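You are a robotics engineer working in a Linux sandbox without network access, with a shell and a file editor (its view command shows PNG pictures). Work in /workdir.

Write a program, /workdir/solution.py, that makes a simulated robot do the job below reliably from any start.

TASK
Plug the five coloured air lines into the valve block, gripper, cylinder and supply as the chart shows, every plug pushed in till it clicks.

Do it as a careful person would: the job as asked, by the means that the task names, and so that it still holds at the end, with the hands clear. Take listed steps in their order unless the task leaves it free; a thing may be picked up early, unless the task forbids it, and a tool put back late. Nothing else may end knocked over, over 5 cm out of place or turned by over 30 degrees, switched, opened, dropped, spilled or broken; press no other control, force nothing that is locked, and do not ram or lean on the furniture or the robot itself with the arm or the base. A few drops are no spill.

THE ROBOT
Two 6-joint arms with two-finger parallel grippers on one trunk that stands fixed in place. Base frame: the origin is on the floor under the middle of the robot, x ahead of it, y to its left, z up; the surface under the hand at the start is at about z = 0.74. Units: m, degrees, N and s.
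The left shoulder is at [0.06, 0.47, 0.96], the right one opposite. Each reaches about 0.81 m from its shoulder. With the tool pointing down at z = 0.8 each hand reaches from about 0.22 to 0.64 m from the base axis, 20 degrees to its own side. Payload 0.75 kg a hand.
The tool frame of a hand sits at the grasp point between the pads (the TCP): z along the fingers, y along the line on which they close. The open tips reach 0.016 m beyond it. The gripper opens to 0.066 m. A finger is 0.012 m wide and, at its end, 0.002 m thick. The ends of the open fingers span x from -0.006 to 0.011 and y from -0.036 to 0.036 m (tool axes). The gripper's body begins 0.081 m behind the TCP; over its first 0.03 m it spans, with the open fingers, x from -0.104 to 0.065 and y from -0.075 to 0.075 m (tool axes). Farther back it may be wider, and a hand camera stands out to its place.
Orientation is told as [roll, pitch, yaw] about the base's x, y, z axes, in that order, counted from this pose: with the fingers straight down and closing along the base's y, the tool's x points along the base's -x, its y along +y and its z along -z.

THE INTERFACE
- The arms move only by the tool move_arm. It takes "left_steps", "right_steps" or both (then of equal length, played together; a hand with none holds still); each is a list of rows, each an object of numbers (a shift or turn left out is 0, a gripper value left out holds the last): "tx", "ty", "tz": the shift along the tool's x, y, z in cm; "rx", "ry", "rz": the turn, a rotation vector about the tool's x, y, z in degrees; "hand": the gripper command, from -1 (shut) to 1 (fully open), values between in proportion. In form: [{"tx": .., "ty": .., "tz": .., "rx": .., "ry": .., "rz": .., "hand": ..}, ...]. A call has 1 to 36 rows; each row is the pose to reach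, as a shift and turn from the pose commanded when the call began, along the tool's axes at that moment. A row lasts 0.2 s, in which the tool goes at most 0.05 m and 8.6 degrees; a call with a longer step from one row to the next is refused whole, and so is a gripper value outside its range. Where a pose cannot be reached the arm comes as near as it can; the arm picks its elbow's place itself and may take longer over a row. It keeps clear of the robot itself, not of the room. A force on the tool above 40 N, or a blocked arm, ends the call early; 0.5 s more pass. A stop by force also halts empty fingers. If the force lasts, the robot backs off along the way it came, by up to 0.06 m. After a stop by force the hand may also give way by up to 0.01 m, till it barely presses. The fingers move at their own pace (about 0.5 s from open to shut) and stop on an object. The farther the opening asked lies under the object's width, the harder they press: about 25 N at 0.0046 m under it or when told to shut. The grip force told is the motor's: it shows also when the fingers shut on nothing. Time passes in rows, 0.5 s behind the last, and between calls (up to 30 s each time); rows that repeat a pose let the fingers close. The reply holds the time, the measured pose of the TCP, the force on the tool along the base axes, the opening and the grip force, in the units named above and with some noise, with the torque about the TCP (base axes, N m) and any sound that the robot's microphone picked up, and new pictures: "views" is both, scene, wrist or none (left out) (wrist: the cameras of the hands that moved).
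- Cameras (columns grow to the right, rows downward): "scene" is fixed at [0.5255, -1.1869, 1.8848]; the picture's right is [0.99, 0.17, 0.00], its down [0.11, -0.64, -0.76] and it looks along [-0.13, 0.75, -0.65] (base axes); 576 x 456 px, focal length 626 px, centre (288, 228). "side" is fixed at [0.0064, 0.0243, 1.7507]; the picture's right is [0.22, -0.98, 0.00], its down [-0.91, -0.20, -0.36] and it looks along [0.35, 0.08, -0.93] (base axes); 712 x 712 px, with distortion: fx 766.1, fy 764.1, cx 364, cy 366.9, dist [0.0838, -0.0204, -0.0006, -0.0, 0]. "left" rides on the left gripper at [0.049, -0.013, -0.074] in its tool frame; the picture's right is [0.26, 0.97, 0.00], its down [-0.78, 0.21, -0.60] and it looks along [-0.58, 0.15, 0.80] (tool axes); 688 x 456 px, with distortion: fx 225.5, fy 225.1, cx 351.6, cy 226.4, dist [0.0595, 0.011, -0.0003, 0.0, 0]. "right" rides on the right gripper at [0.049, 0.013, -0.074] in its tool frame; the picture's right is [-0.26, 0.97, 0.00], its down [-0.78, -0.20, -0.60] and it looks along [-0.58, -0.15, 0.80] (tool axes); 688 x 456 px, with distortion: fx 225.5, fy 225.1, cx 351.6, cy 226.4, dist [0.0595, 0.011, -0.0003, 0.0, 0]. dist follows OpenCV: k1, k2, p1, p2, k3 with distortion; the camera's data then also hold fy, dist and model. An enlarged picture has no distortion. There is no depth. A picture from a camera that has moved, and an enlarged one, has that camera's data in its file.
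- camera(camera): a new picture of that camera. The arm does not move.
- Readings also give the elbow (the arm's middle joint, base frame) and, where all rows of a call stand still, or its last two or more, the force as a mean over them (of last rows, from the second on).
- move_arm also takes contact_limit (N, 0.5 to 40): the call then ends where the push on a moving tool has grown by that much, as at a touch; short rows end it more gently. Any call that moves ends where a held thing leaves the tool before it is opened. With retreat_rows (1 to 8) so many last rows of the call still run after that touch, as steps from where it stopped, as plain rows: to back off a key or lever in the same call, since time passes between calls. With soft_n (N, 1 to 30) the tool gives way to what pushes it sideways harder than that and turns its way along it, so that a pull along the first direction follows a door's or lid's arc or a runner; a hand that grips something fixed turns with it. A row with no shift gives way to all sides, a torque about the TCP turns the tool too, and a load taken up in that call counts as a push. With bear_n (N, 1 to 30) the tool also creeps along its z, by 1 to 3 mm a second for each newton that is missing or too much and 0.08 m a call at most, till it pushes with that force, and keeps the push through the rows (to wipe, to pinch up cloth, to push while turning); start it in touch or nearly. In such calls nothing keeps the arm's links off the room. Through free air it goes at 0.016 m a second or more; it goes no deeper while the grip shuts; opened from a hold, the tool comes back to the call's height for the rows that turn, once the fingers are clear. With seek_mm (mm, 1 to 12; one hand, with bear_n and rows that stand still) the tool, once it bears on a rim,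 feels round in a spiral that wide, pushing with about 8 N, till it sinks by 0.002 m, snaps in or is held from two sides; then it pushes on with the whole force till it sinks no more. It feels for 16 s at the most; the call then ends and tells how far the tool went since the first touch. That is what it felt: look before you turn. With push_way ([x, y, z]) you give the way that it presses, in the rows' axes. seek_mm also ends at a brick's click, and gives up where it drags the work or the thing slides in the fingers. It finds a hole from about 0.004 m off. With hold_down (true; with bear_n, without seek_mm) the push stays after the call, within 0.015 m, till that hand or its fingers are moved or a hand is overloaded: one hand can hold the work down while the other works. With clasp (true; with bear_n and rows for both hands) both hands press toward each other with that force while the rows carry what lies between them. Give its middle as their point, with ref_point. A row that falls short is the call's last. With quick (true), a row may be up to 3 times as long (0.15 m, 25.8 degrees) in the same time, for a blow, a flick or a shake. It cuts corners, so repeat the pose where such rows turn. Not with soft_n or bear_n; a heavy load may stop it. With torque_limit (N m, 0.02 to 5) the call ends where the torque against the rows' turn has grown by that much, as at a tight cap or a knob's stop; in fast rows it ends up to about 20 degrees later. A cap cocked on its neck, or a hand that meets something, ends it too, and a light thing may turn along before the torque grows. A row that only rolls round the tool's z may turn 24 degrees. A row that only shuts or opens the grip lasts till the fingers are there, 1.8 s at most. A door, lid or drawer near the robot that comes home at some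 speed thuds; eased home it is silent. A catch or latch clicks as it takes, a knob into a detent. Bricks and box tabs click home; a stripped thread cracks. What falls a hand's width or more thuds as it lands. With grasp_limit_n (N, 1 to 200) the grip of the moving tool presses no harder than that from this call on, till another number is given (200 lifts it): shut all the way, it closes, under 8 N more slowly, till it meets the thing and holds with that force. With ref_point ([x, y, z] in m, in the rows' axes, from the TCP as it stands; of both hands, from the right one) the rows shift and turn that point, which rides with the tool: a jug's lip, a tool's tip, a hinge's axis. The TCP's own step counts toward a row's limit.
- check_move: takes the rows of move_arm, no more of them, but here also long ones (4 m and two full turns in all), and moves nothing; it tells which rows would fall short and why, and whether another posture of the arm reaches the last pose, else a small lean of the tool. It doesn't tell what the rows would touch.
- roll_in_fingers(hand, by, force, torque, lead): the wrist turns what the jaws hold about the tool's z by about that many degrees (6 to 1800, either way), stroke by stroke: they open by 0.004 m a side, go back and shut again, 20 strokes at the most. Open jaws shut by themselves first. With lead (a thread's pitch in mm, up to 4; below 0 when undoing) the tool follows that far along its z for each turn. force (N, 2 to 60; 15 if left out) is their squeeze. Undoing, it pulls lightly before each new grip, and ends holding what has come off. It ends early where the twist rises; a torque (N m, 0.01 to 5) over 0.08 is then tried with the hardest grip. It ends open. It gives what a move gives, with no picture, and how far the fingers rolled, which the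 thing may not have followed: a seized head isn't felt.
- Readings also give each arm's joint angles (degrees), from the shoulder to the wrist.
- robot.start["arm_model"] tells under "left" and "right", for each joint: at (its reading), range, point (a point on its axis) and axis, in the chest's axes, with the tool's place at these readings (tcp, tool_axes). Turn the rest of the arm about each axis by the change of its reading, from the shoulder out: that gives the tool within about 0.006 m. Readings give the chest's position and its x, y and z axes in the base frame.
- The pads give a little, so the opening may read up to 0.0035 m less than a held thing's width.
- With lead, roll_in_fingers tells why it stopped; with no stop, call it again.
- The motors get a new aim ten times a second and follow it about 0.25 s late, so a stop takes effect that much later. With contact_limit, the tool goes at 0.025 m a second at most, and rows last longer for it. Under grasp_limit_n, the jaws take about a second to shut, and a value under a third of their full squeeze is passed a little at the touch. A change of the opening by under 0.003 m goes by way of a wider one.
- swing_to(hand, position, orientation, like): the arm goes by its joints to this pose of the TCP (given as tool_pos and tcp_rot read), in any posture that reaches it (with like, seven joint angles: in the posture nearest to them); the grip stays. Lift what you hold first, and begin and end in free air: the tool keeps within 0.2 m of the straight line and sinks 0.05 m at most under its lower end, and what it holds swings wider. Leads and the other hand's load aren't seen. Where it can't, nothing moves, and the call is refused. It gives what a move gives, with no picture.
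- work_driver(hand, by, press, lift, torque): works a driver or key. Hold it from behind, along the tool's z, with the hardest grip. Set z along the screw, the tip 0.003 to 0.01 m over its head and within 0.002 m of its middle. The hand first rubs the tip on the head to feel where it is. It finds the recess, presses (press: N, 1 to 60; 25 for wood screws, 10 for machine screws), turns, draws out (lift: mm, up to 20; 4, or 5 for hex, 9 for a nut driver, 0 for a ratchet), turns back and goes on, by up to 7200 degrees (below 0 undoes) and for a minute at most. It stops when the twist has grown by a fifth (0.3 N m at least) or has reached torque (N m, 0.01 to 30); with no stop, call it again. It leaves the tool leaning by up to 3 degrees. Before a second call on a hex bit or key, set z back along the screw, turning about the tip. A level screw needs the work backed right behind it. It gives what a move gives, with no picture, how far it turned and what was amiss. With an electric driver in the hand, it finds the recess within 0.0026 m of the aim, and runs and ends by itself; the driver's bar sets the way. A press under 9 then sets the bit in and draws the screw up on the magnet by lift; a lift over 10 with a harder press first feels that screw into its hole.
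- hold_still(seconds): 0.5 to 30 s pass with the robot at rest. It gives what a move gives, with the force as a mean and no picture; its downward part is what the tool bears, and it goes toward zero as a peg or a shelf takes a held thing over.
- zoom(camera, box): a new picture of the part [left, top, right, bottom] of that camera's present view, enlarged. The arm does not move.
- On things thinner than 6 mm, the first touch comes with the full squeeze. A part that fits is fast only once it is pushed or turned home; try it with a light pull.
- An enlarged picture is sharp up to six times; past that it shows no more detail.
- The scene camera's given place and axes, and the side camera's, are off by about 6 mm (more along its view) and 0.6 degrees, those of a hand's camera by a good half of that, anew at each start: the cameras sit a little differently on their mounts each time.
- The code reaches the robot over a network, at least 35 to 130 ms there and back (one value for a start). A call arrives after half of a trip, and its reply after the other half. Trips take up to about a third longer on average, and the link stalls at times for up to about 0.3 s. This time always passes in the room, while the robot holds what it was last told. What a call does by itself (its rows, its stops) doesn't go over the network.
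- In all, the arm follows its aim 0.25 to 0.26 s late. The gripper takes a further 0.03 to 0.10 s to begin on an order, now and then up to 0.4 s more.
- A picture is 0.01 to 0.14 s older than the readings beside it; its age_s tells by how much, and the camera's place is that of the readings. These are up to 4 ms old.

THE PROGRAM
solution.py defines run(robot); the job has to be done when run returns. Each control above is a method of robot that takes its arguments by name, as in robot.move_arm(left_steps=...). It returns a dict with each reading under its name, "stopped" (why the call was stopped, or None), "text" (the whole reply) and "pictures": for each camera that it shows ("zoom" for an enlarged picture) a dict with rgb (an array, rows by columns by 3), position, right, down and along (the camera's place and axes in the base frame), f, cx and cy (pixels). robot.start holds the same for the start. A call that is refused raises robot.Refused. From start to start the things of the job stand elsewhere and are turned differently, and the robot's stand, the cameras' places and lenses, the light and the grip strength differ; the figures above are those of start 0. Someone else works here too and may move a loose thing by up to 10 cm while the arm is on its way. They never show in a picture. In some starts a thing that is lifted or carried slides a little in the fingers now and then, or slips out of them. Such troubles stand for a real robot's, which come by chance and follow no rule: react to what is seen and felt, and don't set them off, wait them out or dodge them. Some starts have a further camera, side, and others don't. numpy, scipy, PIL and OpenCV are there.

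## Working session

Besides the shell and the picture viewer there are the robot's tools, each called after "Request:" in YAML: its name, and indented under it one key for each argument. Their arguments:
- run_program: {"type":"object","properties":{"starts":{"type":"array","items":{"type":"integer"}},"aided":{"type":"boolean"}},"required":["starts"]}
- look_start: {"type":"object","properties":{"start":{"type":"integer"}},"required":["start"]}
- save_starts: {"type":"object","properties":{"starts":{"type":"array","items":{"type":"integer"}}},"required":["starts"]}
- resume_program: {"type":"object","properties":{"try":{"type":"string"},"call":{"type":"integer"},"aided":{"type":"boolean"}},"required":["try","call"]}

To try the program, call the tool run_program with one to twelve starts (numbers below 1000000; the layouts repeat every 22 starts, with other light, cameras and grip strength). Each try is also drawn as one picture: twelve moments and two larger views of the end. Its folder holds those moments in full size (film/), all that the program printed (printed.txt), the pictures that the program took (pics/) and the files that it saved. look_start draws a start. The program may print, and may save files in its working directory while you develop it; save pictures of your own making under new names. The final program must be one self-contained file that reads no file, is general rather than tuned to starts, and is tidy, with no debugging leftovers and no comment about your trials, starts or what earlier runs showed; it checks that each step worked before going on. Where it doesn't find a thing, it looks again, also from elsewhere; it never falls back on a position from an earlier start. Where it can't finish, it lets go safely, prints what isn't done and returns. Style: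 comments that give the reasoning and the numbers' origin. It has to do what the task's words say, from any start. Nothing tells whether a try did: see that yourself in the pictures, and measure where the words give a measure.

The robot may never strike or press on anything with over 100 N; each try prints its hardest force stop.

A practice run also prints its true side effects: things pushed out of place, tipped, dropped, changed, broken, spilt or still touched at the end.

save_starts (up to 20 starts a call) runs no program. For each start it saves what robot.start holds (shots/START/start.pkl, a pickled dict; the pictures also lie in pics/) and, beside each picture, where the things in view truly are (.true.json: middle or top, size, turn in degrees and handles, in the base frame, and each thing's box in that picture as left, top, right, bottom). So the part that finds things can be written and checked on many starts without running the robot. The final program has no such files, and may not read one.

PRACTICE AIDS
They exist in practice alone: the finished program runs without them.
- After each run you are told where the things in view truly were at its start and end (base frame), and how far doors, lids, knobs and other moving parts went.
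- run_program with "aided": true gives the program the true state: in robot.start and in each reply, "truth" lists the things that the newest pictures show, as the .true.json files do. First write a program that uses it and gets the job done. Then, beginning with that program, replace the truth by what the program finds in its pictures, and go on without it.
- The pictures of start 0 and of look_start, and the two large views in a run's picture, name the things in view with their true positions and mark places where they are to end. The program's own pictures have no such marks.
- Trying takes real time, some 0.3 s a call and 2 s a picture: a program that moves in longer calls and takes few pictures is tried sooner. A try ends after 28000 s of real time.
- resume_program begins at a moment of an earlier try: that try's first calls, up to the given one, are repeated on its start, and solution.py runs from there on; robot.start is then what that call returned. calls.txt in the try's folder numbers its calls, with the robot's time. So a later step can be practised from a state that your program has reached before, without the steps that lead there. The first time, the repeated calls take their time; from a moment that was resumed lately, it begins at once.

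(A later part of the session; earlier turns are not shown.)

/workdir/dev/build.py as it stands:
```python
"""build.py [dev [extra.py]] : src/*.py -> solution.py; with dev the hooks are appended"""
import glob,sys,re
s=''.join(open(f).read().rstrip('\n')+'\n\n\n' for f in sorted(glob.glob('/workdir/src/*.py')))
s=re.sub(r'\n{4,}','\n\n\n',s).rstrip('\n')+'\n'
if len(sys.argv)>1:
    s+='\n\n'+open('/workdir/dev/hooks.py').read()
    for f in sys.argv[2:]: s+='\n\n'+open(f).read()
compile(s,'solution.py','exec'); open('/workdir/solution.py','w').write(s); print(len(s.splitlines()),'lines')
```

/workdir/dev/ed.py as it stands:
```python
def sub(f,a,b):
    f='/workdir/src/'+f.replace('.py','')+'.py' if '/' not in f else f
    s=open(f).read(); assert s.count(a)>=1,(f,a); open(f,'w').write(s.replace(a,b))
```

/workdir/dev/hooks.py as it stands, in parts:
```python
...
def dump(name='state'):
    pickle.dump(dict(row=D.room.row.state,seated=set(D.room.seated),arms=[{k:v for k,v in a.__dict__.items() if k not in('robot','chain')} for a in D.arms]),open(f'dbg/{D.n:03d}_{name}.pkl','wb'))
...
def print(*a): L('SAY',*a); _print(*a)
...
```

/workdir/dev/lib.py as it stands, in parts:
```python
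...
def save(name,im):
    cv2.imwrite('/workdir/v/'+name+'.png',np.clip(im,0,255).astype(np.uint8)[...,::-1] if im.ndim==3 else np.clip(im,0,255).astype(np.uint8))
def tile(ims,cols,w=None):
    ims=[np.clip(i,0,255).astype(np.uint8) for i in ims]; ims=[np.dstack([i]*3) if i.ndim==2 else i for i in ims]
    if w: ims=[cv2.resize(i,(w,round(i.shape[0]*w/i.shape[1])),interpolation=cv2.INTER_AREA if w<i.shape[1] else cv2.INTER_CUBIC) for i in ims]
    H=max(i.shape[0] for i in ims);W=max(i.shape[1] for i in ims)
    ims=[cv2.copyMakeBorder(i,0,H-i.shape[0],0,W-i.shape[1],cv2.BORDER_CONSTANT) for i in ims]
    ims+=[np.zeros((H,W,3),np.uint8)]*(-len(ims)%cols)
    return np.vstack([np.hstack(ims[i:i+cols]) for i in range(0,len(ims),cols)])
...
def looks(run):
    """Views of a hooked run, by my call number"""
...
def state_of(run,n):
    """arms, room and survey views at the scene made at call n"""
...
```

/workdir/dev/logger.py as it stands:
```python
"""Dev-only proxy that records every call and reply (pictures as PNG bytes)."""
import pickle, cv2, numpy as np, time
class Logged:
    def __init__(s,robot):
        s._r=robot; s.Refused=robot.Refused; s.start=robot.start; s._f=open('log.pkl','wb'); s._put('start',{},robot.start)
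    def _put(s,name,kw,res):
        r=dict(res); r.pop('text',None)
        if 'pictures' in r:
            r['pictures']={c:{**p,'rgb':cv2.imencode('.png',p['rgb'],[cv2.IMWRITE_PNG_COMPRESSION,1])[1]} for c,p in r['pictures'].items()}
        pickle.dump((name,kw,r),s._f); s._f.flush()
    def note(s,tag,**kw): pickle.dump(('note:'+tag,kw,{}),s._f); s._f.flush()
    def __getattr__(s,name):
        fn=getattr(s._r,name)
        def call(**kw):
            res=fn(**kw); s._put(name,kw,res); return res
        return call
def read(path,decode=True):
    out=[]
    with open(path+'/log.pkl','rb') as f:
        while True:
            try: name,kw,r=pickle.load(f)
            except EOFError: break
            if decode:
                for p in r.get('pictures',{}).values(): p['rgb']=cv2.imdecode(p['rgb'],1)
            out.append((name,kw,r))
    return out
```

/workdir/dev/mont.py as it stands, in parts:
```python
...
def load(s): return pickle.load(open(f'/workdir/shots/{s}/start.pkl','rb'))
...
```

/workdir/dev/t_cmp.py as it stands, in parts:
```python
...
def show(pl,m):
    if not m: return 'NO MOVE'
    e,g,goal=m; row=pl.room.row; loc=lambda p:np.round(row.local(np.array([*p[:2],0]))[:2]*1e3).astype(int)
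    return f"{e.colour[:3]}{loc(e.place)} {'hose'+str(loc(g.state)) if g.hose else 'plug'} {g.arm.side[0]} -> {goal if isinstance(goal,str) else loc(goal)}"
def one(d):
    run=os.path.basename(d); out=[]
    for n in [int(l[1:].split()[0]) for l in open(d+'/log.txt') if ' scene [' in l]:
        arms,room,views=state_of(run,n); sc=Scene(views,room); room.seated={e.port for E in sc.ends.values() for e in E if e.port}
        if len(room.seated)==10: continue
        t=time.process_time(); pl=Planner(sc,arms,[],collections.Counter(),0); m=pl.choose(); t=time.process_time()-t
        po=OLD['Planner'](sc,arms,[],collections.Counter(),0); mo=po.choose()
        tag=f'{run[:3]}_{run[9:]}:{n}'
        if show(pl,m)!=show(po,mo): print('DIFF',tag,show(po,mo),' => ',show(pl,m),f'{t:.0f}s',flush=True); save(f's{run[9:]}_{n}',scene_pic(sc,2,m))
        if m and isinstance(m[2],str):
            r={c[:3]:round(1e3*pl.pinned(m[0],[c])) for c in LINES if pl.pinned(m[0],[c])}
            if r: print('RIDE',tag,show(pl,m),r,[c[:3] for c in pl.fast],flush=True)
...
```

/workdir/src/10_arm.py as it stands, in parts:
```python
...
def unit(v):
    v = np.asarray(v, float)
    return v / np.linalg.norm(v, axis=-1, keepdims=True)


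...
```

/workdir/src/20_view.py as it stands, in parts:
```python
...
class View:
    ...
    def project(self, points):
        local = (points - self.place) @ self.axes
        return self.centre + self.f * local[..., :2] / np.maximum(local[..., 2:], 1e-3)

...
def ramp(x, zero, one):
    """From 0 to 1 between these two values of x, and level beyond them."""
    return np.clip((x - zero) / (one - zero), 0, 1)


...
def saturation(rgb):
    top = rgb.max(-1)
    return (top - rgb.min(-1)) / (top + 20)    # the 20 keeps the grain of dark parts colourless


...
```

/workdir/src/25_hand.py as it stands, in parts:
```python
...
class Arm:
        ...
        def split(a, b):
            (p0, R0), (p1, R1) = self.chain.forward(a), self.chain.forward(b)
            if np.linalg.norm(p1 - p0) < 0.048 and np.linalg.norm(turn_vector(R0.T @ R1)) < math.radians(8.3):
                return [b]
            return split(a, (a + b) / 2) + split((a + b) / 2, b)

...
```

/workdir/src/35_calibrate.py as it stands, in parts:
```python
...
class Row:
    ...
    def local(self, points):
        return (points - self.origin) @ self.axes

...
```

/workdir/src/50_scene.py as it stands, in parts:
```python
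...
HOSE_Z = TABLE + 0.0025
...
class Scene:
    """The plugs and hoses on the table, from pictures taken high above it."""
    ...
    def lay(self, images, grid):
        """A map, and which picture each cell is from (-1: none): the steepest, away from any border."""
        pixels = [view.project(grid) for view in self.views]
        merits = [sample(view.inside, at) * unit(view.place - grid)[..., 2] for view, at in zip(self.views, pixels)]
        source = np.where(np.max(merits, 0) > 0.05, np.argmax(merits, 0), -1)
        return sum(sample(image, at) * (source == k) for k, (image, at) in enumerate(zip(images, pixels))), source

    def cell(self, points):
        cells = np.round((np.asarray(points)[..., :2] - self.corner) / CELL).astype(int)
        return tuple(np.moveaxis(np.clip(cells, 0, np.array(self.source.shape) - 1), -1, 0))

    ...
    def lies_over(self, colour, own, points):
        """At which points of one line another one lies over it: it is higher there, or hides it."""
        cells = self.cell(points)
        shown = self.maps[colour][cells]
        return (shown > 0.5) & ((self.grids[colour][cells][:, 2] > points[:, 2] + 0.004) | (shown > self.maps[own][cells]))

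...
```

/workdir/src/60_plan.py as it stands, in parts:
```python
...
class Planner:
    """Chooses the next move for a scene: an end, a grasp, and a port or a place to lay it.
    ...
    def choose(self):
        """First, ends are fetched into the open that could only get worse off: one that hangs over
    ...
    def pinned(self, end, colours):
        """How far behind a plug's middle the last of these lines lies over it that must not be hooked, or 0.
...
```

```bash
cd /workdir/dev && cat lib.py | head -80 && cat > t_blk.py <<'E'
"""crossings of black with the start of a coloured plug's hose: brightness dips"""
from lib import *
import multiprocessing,pickle
cv2.setNumThreads(1)
def one(d):
    run=os.path.basename(d); out=[]; seen=[]
    for n in [int(l[1:].split()[0]) for l in open(d+'/log.txt') if ' scene [' in l][:7]:
        arms,room,views=state_of(run,n); sc=Scene(views,room)
        B=sc.ends['black']
        if not B: continue
        bh=B[0].hose
        if len(bh)<3: continue
        bh=np.column_stack([np.interp(np.arange(0,len(bh)-1,0.1),np.arange(len(bh)),a) for a in bh.T])
        T=cKDTree(bh[:,:2])
        lights=[v.rgb.max(2)/np.percentile(v.rgb.max(2),90) for v in views]
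        for c,E in sc.ends.items():
            if c=='black': continue
            for e in E:
                if e.state is None: continue
                behind=np.arange(0.001,0.2,0.001)
                track=np.column_stack([np.interp(behind,np.append(0,0.024+0.005*np.arange(len(e.hose))),a) for a in np.vstack([e.state[:3],e.hose]).T])
                ap,k=T.query(track[:,:2])
                lab,m=ndimage.label(ap<0.003)
                L=sc.lay(lights,track)[0]; own=sc.lay(sc.images[c],track)[0]
                for j in range(1,m+1):
                    idx=np.flatnonzero(lab==j); i=idx[ap[idx].argmin()]
                    if ap[i]>0.0015 or bh[k[i],2]>HOSE_Z+0.003: continue
                    if any(c==cc and np.linalg.norm(p-track[i])<0.006 for cc,p in seen): continue
                    seen.append((c,track[i]))
                    v=views[sc.sources[c][sc.cell(track[i])]]
                    px=v.project(track[i]); s=0.018*v.f/np.linalg.norm(track[i]-v.place)
                    M=np.array([[2*s/120,0,px[0]-s],[0,2*s/120,px[1]-s]])
                    crop=cv2.warpAffine(v.rgb,M,(120,120),flags=cv2.WARP_INVERSE_MAP|cv2.INTER_CUBIC)
                    cells=sc.cell(track[idx])
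                    out.append(dict(tag=f'{run[9:]}:{n}',c=c,behind=behind[i],n=len(idx),L=L[idx].min(),med=np.median(L),own=own[idx].min(),blk=sc.maps['black'][cells].max(),old=sc.lies_over('black',c,track[idx]).any(),crop=crop))
    return out
if __name__=='__main__':
    ds=sorted(d for g in sys.argv[1:] for d in glob.glob('/workdir/runs/'+g) if os.path.exists(d+'/looks.pkl'))
    with multiprocessing.Pool(2) as P: R=sum(P.map(one,ds,1),[])
    pickle.dump(R,open('/tmp/blk.pkl','wb'))
    print(len(R))
E
time python3 t_blk.py '035_*' '040_*'
```

```text
"""exec all src parts into this namespace"""
import glob,sys
sys.path.insert(0,'/workdir/dev')
for _f in sorted(glob.glob('/workdir/src/*.py')): exec(compile(open(_f).read(),_f,'exec'))
from logger import read
def save(name,im):
    cv2.imwrite('/workdir/v/'+name+'.png',np.clip(im,0,255).astype(np.uint8)[...,::-1] if im.ndim==3 else np.clip(im,0,255).astype(np.uint8))
def tile(ims,cols,w=None):
    ims=[np.clip(i,0,255).astype(np.uint8) for i in ims]; ims=[np.dstack([i]*3) if i.ndim==2 else i for i in ims]
    if w: ims=[cv2.resize(i,(w,round(i.shape[0]*w/i.shape[1])),interpolation=cv2.INTER_AREA if w<i.shape[1] else cv2.INTER_CUBIC) for i in ims]
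    H=max(i.shape[0] for i in ims);W=max(i.shape[1] for i in ims)
    ims=[cv2.copyMakeBorder(i,0,H-i.shape[0],0,W-i.shape[1],cv2.BORDER_CONSTANT) for i in ims]
    ims+=[np.zeros((H,W,3),np.uint8)]*(-len(ims)%cols)
    return np.vstack([np.hstack(ims[i:i+cols]) for i in range(0,len(ims),cols)])
np.set_printoptions(precision=2,suppress=True,linewidth=170)
class Fake:
    def __init__(s,start): s.start=start; s.pic=None
    def zoom(s,**kw): return {'pictures':{'zoom':s.pic}}
def replay(run):
    """arms and the list of (arm, view, note) of a logged run"""
    L=read('/workdir/runs/'+run); fk=Fake(L[0][2]); A={h:Arm(fk,h) for h in('left','right')}; out=[]
    for n,kw,r in L:
        if n=='zoom': fk.pic=r['pictures']['zoom']; tr=r.get('truth')
        if n=='note:look':
            a=A[kw['h']]; a.width=kw['width']; v=a.look([0,0,1,1]); v.what=kw['what']; v.arm=a; v.truth=tr; v.width=kw['width']; out.append(v)
    return A,out,L
def repose(v):
    a=v.arm; v.place,v.axes=a.camera(v.joints); v.tool=p,R=a.pose(v.joints); v.seen=uncovered(v,[finger(v.width,s)@R.T+p for s in(1,-1)])
exec(open('/workdir/dev/viz.py').read())
import pickle,os,json
def looks(run):
    """Views of a hooked run, by my call number"""
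    d='/workdir/runs/'+run; out={}; files=sorted(glob.glob(d+'/pics/*_zoom.png'),key=lambda f:int(os.path.basename(f).split('_')[0]))
    with open(d+'/looks.pkl','rb') as f:
        for png in files:
            try: l=pickle.load(f)
            except EOFError: break
            l['png']=png; out[l['n']]=l
    return out
def view_of(l):
    v=View(dict(rgb=cv2.imread(l['png'])[...,::-1],f=l['f'],cx=l['centre'][0],cy=l['centre'][1]),l['place'],l['axes'])
    v.joints,v.tool,v.n,v.truth=l['joints'],l['tool'],l['n'],l['truth']; p,R=v.tool
    v.seen=uncovered(v,[finger(l['width'],s)@R.T+p for s in(1,-1)]); return v
def state_of(run,n):
    """arms, room and survey views at the scene made at call n"""
    d='/workdir/runs/'+run; S=pickle.load(open(f'{d}/dbg/{n:03d}_state.pkl','rb'))
    fk=Fake(pickle.load(open('/workdir/shots/0/start.pkl','rb'))); arms=[]
    for dd in S['arms']:
        a=Arm(fk,dd['side']); a.__dict__.update(dd); arms.append(a)
    room=Room(); room.row=Row(*S['row']); room.seated=S['seated']
    line=[l for l in open(d+'/log.txt') if ' scene ' in l and int(l[1:].split()[0])==n][0]
    LK=looks(run); ns=eval(line[line.index('scene [')+6:line.index(']',line.index('scene ['))+1])
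    return arms,room,[view_of(LK[k]) for k in ns]
101
real	2m22.791s
user	4m35.505s
sys	0m1.680s
```

```bash
cd /workdir/dev && cat > t_blk2.py <<'E'
from lib import *
R=pickle.load(open('/tmp/blk.pkl','rb'))
R.sort(key=lambda r:r['L']/r['med'])
ims=[]
for k,r in enumerate(R):
    im=np.clip(r['crop'],0,255).astype(np.uint8).copy()
    cv2.putText(im,f"{r['L']/r['med']:.2f} {r['L']:.2f} {'O' if r['old'] else ''}",(2,12),0,0.42,(255,0,255),1)
    cv2.putText(im,f"{k} {r['behind']*1e3:.0f}",(2,116),0,0.4,(255,0,255),1)
    ims.append(im)
save('a',tile(ims,13))
E
python3 t_blk2.py
```

```text
(no output)
```

View /workdir/v/a.png

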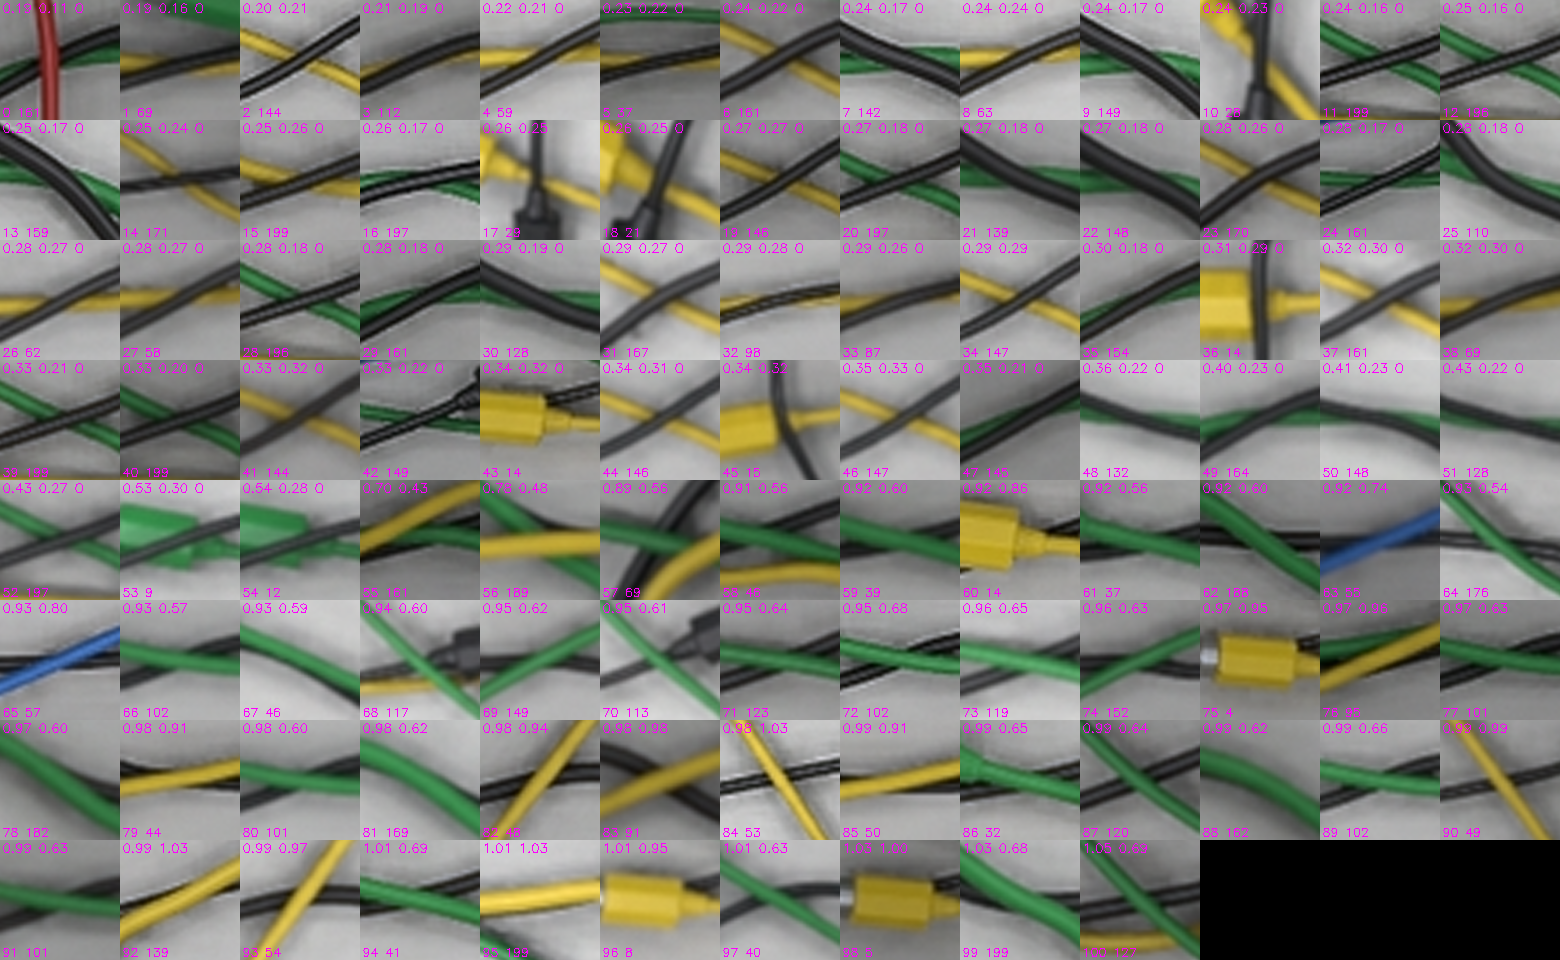

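```bash
cd /workdir && python3 - <<'E'
import sys
sys.path.insert(0,'/workdir/dev')
from ed import sub
sub('40_plugs','''def coloured(view, colour):
    """An image that is 1 where the picture has this line's colour."""
    if colour == "black":    # colourless, and under half as bright as the table
        light = view.rgb.max(2) / np.percentile(view.rgb.max(2), 90)
        return (ramp(light, 0.62, 0.3) * ramp(saturation(view.rgb), 0.3, 0.15)).astype(np.float32)
''','''def lightness(view):
    """An image that is about 1 on the table."""
    top = view.rgb.max(2)
    return (top / np.percentile(top, 90)).astype(np.float32)


def coloured(view, colour):
    """An image that is 1 where the picture has this line's colour."""
    if colour == "black":    # colourless, and under half as bright as the table
        return (ramp(lightness(view), 0.62, 0.3) * ramp(saturation(view.rgb), 0.3, 0.15)).astype(np.float32)
''')
sub('50_scene','''        self.grids, self.maps, self.sources = {}, {}, {}
''','''        self.lights, self.grids, self.maps, self.sources = [lightness(view) for view in views], {}, {}, {}
''')
sub('50_scene','''        return (shown > 0.5) & ((self.grids[colour][cells][:, 2] > points[:, 2] + 0.004) | (shown > self.maps[own][cells]))
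''','''        over = (shown > 0.5) & ((self.grids[colour][cells][:, 2] > points[:, 2] + 0.004) | (shown > self.maps[own][cells]))
        if colour == "black":    # across a bright line it takes on a tinge, but it is still at most half as light
            light = self.lay(self.lights, points)[0]
            over |= (light < 0.6 * np.median(light)) & (ndimage.maximum_filter(self.maps[colour], 7)[cells] > 0.5)
        return over
''')
E
cd dev && cat > t_blk3.py <<'E'
from lib import *
import multiprocessing,time
cv2.setNumThreads(1)
class Old(Scene):
    def lies_over(self, colour, own, points):
        cells = self.cell(points); shown = self.maps[colour][cells]
        return (shown > 0.5) & ((self.grids[colour][cells][:, 2] > points[:, 2] + 0.004) | (shown > self.maps[own][cells]))
def show(pl,m):
    if not m: return 'NO MOVE'
    e,g,goal=m; row=pl.room.row; loc=lambda p:np.round(row.local(np.array([*p[:2],0]))[:2]*1e3).astype(int)
    return f"{e.colour[:3]}{loc(e.place)} {'hose'+str(loc(g.state)) if g.hose else 'plug'} {g.arm.side[0]} -> {goal if isinstance(goal,str) else loc(goal)}"
def one(d):
    run=os.path.basename(d); out=[]
    for n in [int(l[1:].split()[0]) for l in open(d+'/log.txt') if ' scene [' in l]:
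        arms,room,views=state_of(run,n); sc=Scene(views,room); room.seated={e.port for E in sc.ends.values() for e in E if e.port}
        if len(room.seated)==10: continue
        so=copy.copy(sc); so.__class__=Old
        pl,po=Planner(sc,arms,[],collections.Counter(),0),Planner(so,arms,[],collections.Counter(),0)
        diff=False; tag=f'{run[:3]}_{run[9:]}:{n}'
        for e in pl.loose:
            if e.colour=='black': continue
            a,b=po.pinned(e,['black']),pl.pinned(e,['black'])
            oa,ob=so.lies_over('black',e.colour,e.hose).any(),sc.lies_over('black',e.colour,e.hose).any()
            if oa!=ob: diff=True
            if bool(a)!=bool(b):
                diff=True
                v=views[sc.sources[e.colour][sc.cell(e.tail)]]; P=np.array([*e.tail,HOSE_Z]); px=v.project(P); s=0.05*v.f/np.linalg.norm(P-v.place)
                crop=cv2.warpAffine(v.rgb,np.array([[2*s/200,0,px[0]-s],[0,2*s/200,px[1]-s]]),(200,200),flags=cv2.WARP_INVERSE_MAP|cv2.INTER_CUBIC)
                crop=np.clip(crop,0,255).astype(np.uint8); cv2.putText(crop,f'{tag} {e.colour[:3]} {b*1e3:.0f}',(2,12),0,0.42,(255,0,255),1); out.append(crop)
        if diff:
            a,b=show(po,po.choose()),show(pl,pl.choose())
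            print('DIFF' if a!=b else 'same',tag,a,' => ',b if a!=b else '',flush=True)
    return out
if __name__=='__main__':
    ds=sorted(d for g in sys.argv[1:] for d in glob.glob('/workdir/runs/'+g) if os.path.exists(d+'/looks.pkl'))
    with multiprocessing.Pool(2) as P: R=sum(P.map(one,ds,1),[])
    save('a',tile(R,6))
E
time timeout 570 python3 t_blk3.py '035_*' '040_*'
```

```text
same 035_233:44 bla[ -10 -564] hose[ -15 -504] r -> [-165 -530]  =>  
DIFF 035_238:44 yel[ 6 60] hose[-13 -27] l -> [-195   40]  =>  yel[ 6 60] hose[-19 -57] l -> [-75 -80]
DIFF 035_233:70 yel[ -10 -109] hose[ -13 -167] l -> [ -90 -230]  =>  yel[ -10 -109] hose[ -13 -167] l -> [ -75 -185]
same 035_238:111 gre[-11 -63] hose[ -98 -307] r -> [-120 -395]  =>  
same 035_233:95 yel[ -62 -127] plug l -> [-120  -80]  =>  
same 035_233:118 blu[-138   62] plug l -> CLOSE  =>  
DIFF 035_233:278 yel[-116  -36] plug l -> AIR  =>  red[-260 -594] plug r -> PULL
same 035_238:339 gre[ -8 -87] hose[ -57 -308] r -> [-150 -365]  =>  
same 035_238:404 gre[ -6 -87] hose[-100 -326] l -> [-195 -350]  =>  
DIFF 035_238:422 gre[ -5 -85] hose[-127 -317] r -> [-180 -335]  =>  gre[ -5 -85] hose[-101 -326] l -> [-195 -350]
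same 035_243:73 gre[-122 -479] plug r -> B  =>  
same 035_243:103 yel[-177 -598] plug r -> P  =>  
same 035_254:70 gre[ -28 -538] plug r -> [-180 -485]  =>  
same 035_254:90 yel[-56  75] plug l -> AIR  =>  
same 035_255:241 gre[-191 -466] plug r -> B  =>  
same 035_257:118 gre[ -7 -29] plug l -> OPEN  =>  
same 035_257:177 yel[ -71 -342] plug l -> P  =>  
same 035_259:71 gre[-16  30] plug l -> OPEN  =>  
same 035_259:157 blu[-102 -367] plug l -> A  =>  
DIFF 035_261:44 yel[ -60 -567] plug r -> [-105 -560]  =>  yel[-50 -96] plug l -> [-120 -110]
same 035_261:65 yel[ -48 -101] plug l -> AIR  =>  
DIFF 035_261:117 yel[ -89 -423] plug l -> P  =>  gre[-100 -353] plug l -> B
same 035_261:146 gre[ 21 115] plug l -> OPEN  =>  
same 035_277:44 bla[  -9 -565] hose[ -12 -519] r -> [-150 -530]  =>  
same 035_261:180 gre[-139 -319] plug l -> B  =>  
same 035_261:199 gre[-139 -319] plug l -> B  =>  
same 035_277:266 yel[-120  -16] plug l -> AIR  =>  
same 035_283:64 blu[ -23 -345] plug l -> A  =>  
same 035_283:159 gre[-101 -354] plug l -> B  =>  
same 040_233:150 gre[-198 -478] plug r -> B  =>  
DIFF 040_233:180 yel[-113  -64] plug l -> AIR  =>  blu[-138   61] plug l -> CLOSE
DIFF 040_233:210 yel[ -91 -414] plug r -> P  =>  blu[-137   61] plug l -> CLOSE
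same 040_238:44 red[-196 -574] plug r -> PULL  =>  
same 040_238:78 red[-257 -176] plug r -> C  =>  
same 040_238:110 yel[ 7 62] hose[-12 -28] l -> [-195   55]  =>  
same 040_238:132 yel[ 6 61] plug l -> [-105   55]  =>  
same 040_298:44 gre[ -9 -70] hose[ -22 -157] l -> [ -90 -170]  =>  
same 040_238:275 yel[-134 -226] plug l -> P  =>  
same 040_298:69 gre[ -27 -540] plug r -> [-150 -470]  =>  
same 040_298:91 yel[-54  77] plug l -> AIR  =>  
same 040_238:369 bla[ -49 -440] plug r -> PUSH  =>  
same 040_298:122 yel[-130 -399] plug l -> P  =>  
same 040_299:44 yel[  -9 -108] hose[ -13 -167] l -> [-150  -50]  =>  
DIFF 040_301:44 yel[  -4 -412] hose[ -52 -289] l -> [-180 -260]  =>  yel[  -4 -412] hose[ -56 -274] l -> [ -90 -245]
same 040_301:95 gre[ -7 -28] plug l -> OPEN  =>  
same 040_301:127 gre[-157 -474] plug l -> B  =>  
same 040_301:156 yel[ -81 -351] plug l -> P  =>  
same 040_301:186 yel[-141   79] plug l -> AIR  =>  
same 040_303:90 gre[-3 45] hose[ -9 -18] l -> [-75 -35]  =>  
same 040_303:116 gre[-25  15] plug l -> OPEN  =>  
same 040_303:168 yel[-180 -390] plug r -> P  =>  
same 040_303:221 blu[-123 -368] plug l -> A  =>  
same 040_304:44 yel[ -55 -409] plug r -> P  =>  
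same 040_303:252 blu[-180  167] plug l -> CLOSE  =>  
same 040_303:373 gre[-101   18] hose[-108  -73] l -> [-75 -20]  =>  
same 040_303:399 gre[-110   61] plug l -> OPEN  =>  
same 040_308:68 gre[-52 -35] plug l -> OPEN  =>  
same 040_308:97 gre[-127 -478] plug l -> B  =>  
same 040_308:157 blu[-202 -464] plug l -> A  =>  
same 040_309:44 gre[-120  -38] plug l -> OPEN  =>  
same 040_309:74 gre[-121 -478] plug r -> B  =>  
same 040_309:104 yel[-177 -598] plug r -> P  =>  
same 040_309:149 yel[-168   -6] plug l -> AIR  =>  
same 040_321:44 bla[  -9 -564] hose[ -12 -519] r -> [-150 -530]  =>  
same 040_309:180 blu[  -8 -410] plug r -> [-105 -410]  =>  
same 040_321:243 bla[ -92 -499] plug r -> PUSH  =>  
same 040_321:268 yel[ -86 -541] plug r -> P  =>  
same 040_326:44 gre[-10 -96] hose[-100 -514] r -> [-120 -560]  =>  
DIFF 040_326:69 yel[ -60 -406] plug r -> P  =>  gre[ -16 -146] plug l -> OPEN
real	7m7.533s
user	13m36.877s
sys	0m2.750s
```

View /workdir/v/a.png

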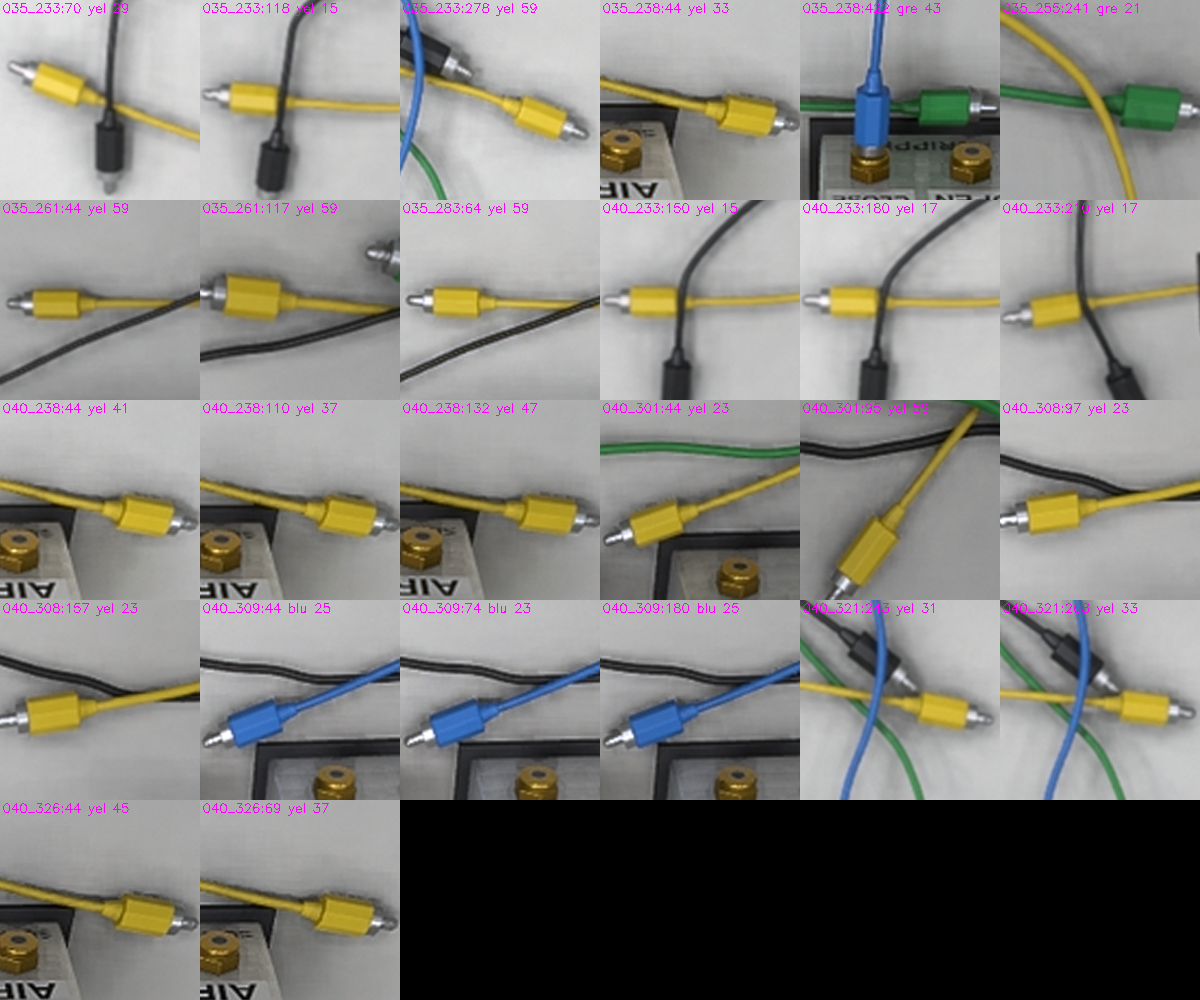

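```bash
cd /workdir && grep -n -A3 "^def unit" src/*.py && python3 - <<'E'
import sys
sys.path.insert(0,'/workdir/dev')
from ed import sub
sub('50_scene','''        if colour == "black":    # across a bright line it takes on a tinge, but it is still at most half as light
            light = self.lay(self.lights, points)[0]
            over |= (light < 0.6 * np.median(light)) & (ndimage.maximum_filter(self.maps[colour], 7)[cells] > 0.5)
''','''        if colour == "black":    # square across a bright line it takes on a tinge, but it stays dark from side to side
            across = 0.003 * unit(np.cross(np.diff(points, axis=0, append=points[-1:]), [0, 0, 1]))
            light, source = self.lay(self.lights, np.array([points - across, points, points + across]))
            over |= ((light < 0.42) & (source >= 0)).all(0) & across.any(1)
''')
E
cd dev; time timeout 570 python3 t_blk3.py '035_*' '040_*'
```

```text
src/10_arm.py:26:def unit(v):
src/10_arm.py-27-    v = np.asarray(v, float)
src/10_arm.py-28-    return v / np.linalg.norm(v, axis=-1, keepdims=True)
src/10_arm.py-29-
same 035_233:70 yel[ -10 -109] hose[ -13 -167] l -> [ -90 -230]  =>  
same 035_233:118 blu[-138   62] plug l -> CLOSE  =>  
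same 035_238:339 gre[ -8 -87] hose[ -57 -308] r -> [-150 -365]  =>  
DIFF 035_238:422 gre[ -5 -85] hose[-127 -317] r -> [-180 -335]  =>  gre[ -5 -85] hose[-101 -326] l -> [-195 -350]
same 035_277:44 bla[  -9 -565] hose[ -12 -519] r -> [-150 -530]  =>  
same 040_233:150 gre[-198 -478] plug r -> B  =>  
DIFF 040_233:180 yel[-113  -64] plug l -> AIR  =>  blu[-138   61] plug l -> CLOSE
DIFF 040_233:210 yel[ -91 -414] plug r -> P  =>  blu[-137   61] plug l -> CLOSE
same 040_238:110 yel[ 7 62] hose[-12 -28] l -> [-195   55]  =>  
same 040_238:156 yel[ -44 -341] hose[ -62 -284] l -> [-180 -185]  =>  
same 040_238:181 yel[-134 -225] plug l -> P  =>  
same 040_303:399 gre[-110   61] plug l -> OPEN  =>  /workdir/src/10_arm.py:28: RuntimeWarning: invalid value encountered in divide
  return v / np.linalg.norm(v, axis=-1, keepdims=True)
/workdir/src/10_arm.py:28: RuntimeWarning: invalid value encountered in divide
  return v / np.linalg.norm(v, axis=-1, keepdims=True)

real	5m45.401s
user	10m52.238s
sys	0m3.383s
```

View /workdir/v/a.png

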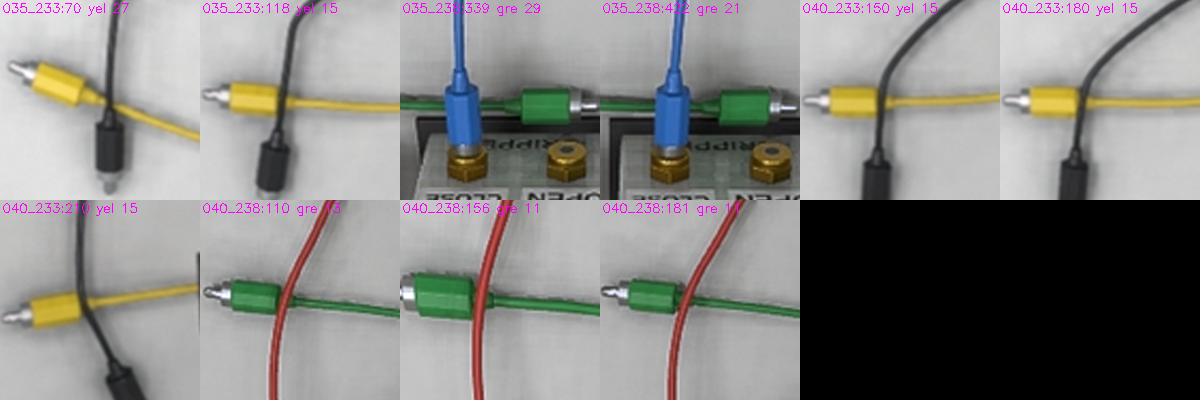

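```bash
cd /workdir && python3 - <<'E'
import sys
sys.path.insert(0,'/workdir/dev')
from ed import sub
sub('50_scene','''        if colour == "black":    # square across a bright line it takes on a tinge, but it stays dark from side to side
            across = 0.003 * unit(np.cross(np.diff(points, axis=0, append=points[-1:]), [0, 0, 1]))
            light, source = self.lay(self.lights, np.array([points - across, points, points + across]))
            over |= ((light < 0.42) & (source >= 0)).all(0) & across.any(1)
''','''        if colour == "black" and own != "green":
            # Square across one of the bright lines it takes on a tinge, but that line is dark there from side to side.
            yaws = np.arctan2(*np.diff(points, axis=0, append=points[-1:]).T[1::-1])
            across = 0.003 * np.column_stack([-np.sin(yaws), np.cos(yaws), 0 * yaws])
            light, source = self.lay(self.lights, np.array([points - across, points, points + across]))
            over |= ((light < 0.42) & (source >= 0)).all(0)
''')
E
cd dev; time timeout 500 python3 t_blk3.py '040_*233' '040_*238' '040_*301' '040_*309'; cd ..; python3 dev/build.py && mkdir -p bak/016 && cp src/*.py solution.py bak/016/ && awk 'length>128' solution.py | wc -l && python3 -m pyflakes solution.py 2>&1 | head; wc solution.py
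```

```text
same 040_238:78 red[-257 -176] plug r -> C  =>  
same 040_233:150 gre[-198 -478] plug r -> B  =>  
same 040_238:132 yel[ 6 61] plug l -> [-105   55]  =>  
DIFF 040_233:180 yel[-113  -64] plug l -> AIR  =>  blu[-138   61] plug l -> CLOSE
DIFF 040_233:210 yel[ -91 -414] plug r -> P  =>  blu[-137   61] plug l -> CLOSE
1875 lines
0
python3.13: No module named pyflakes
  1875  13647 103295 solution.py
real	1m11.098s
user	2m8.419s
sys	0m1.860s
```

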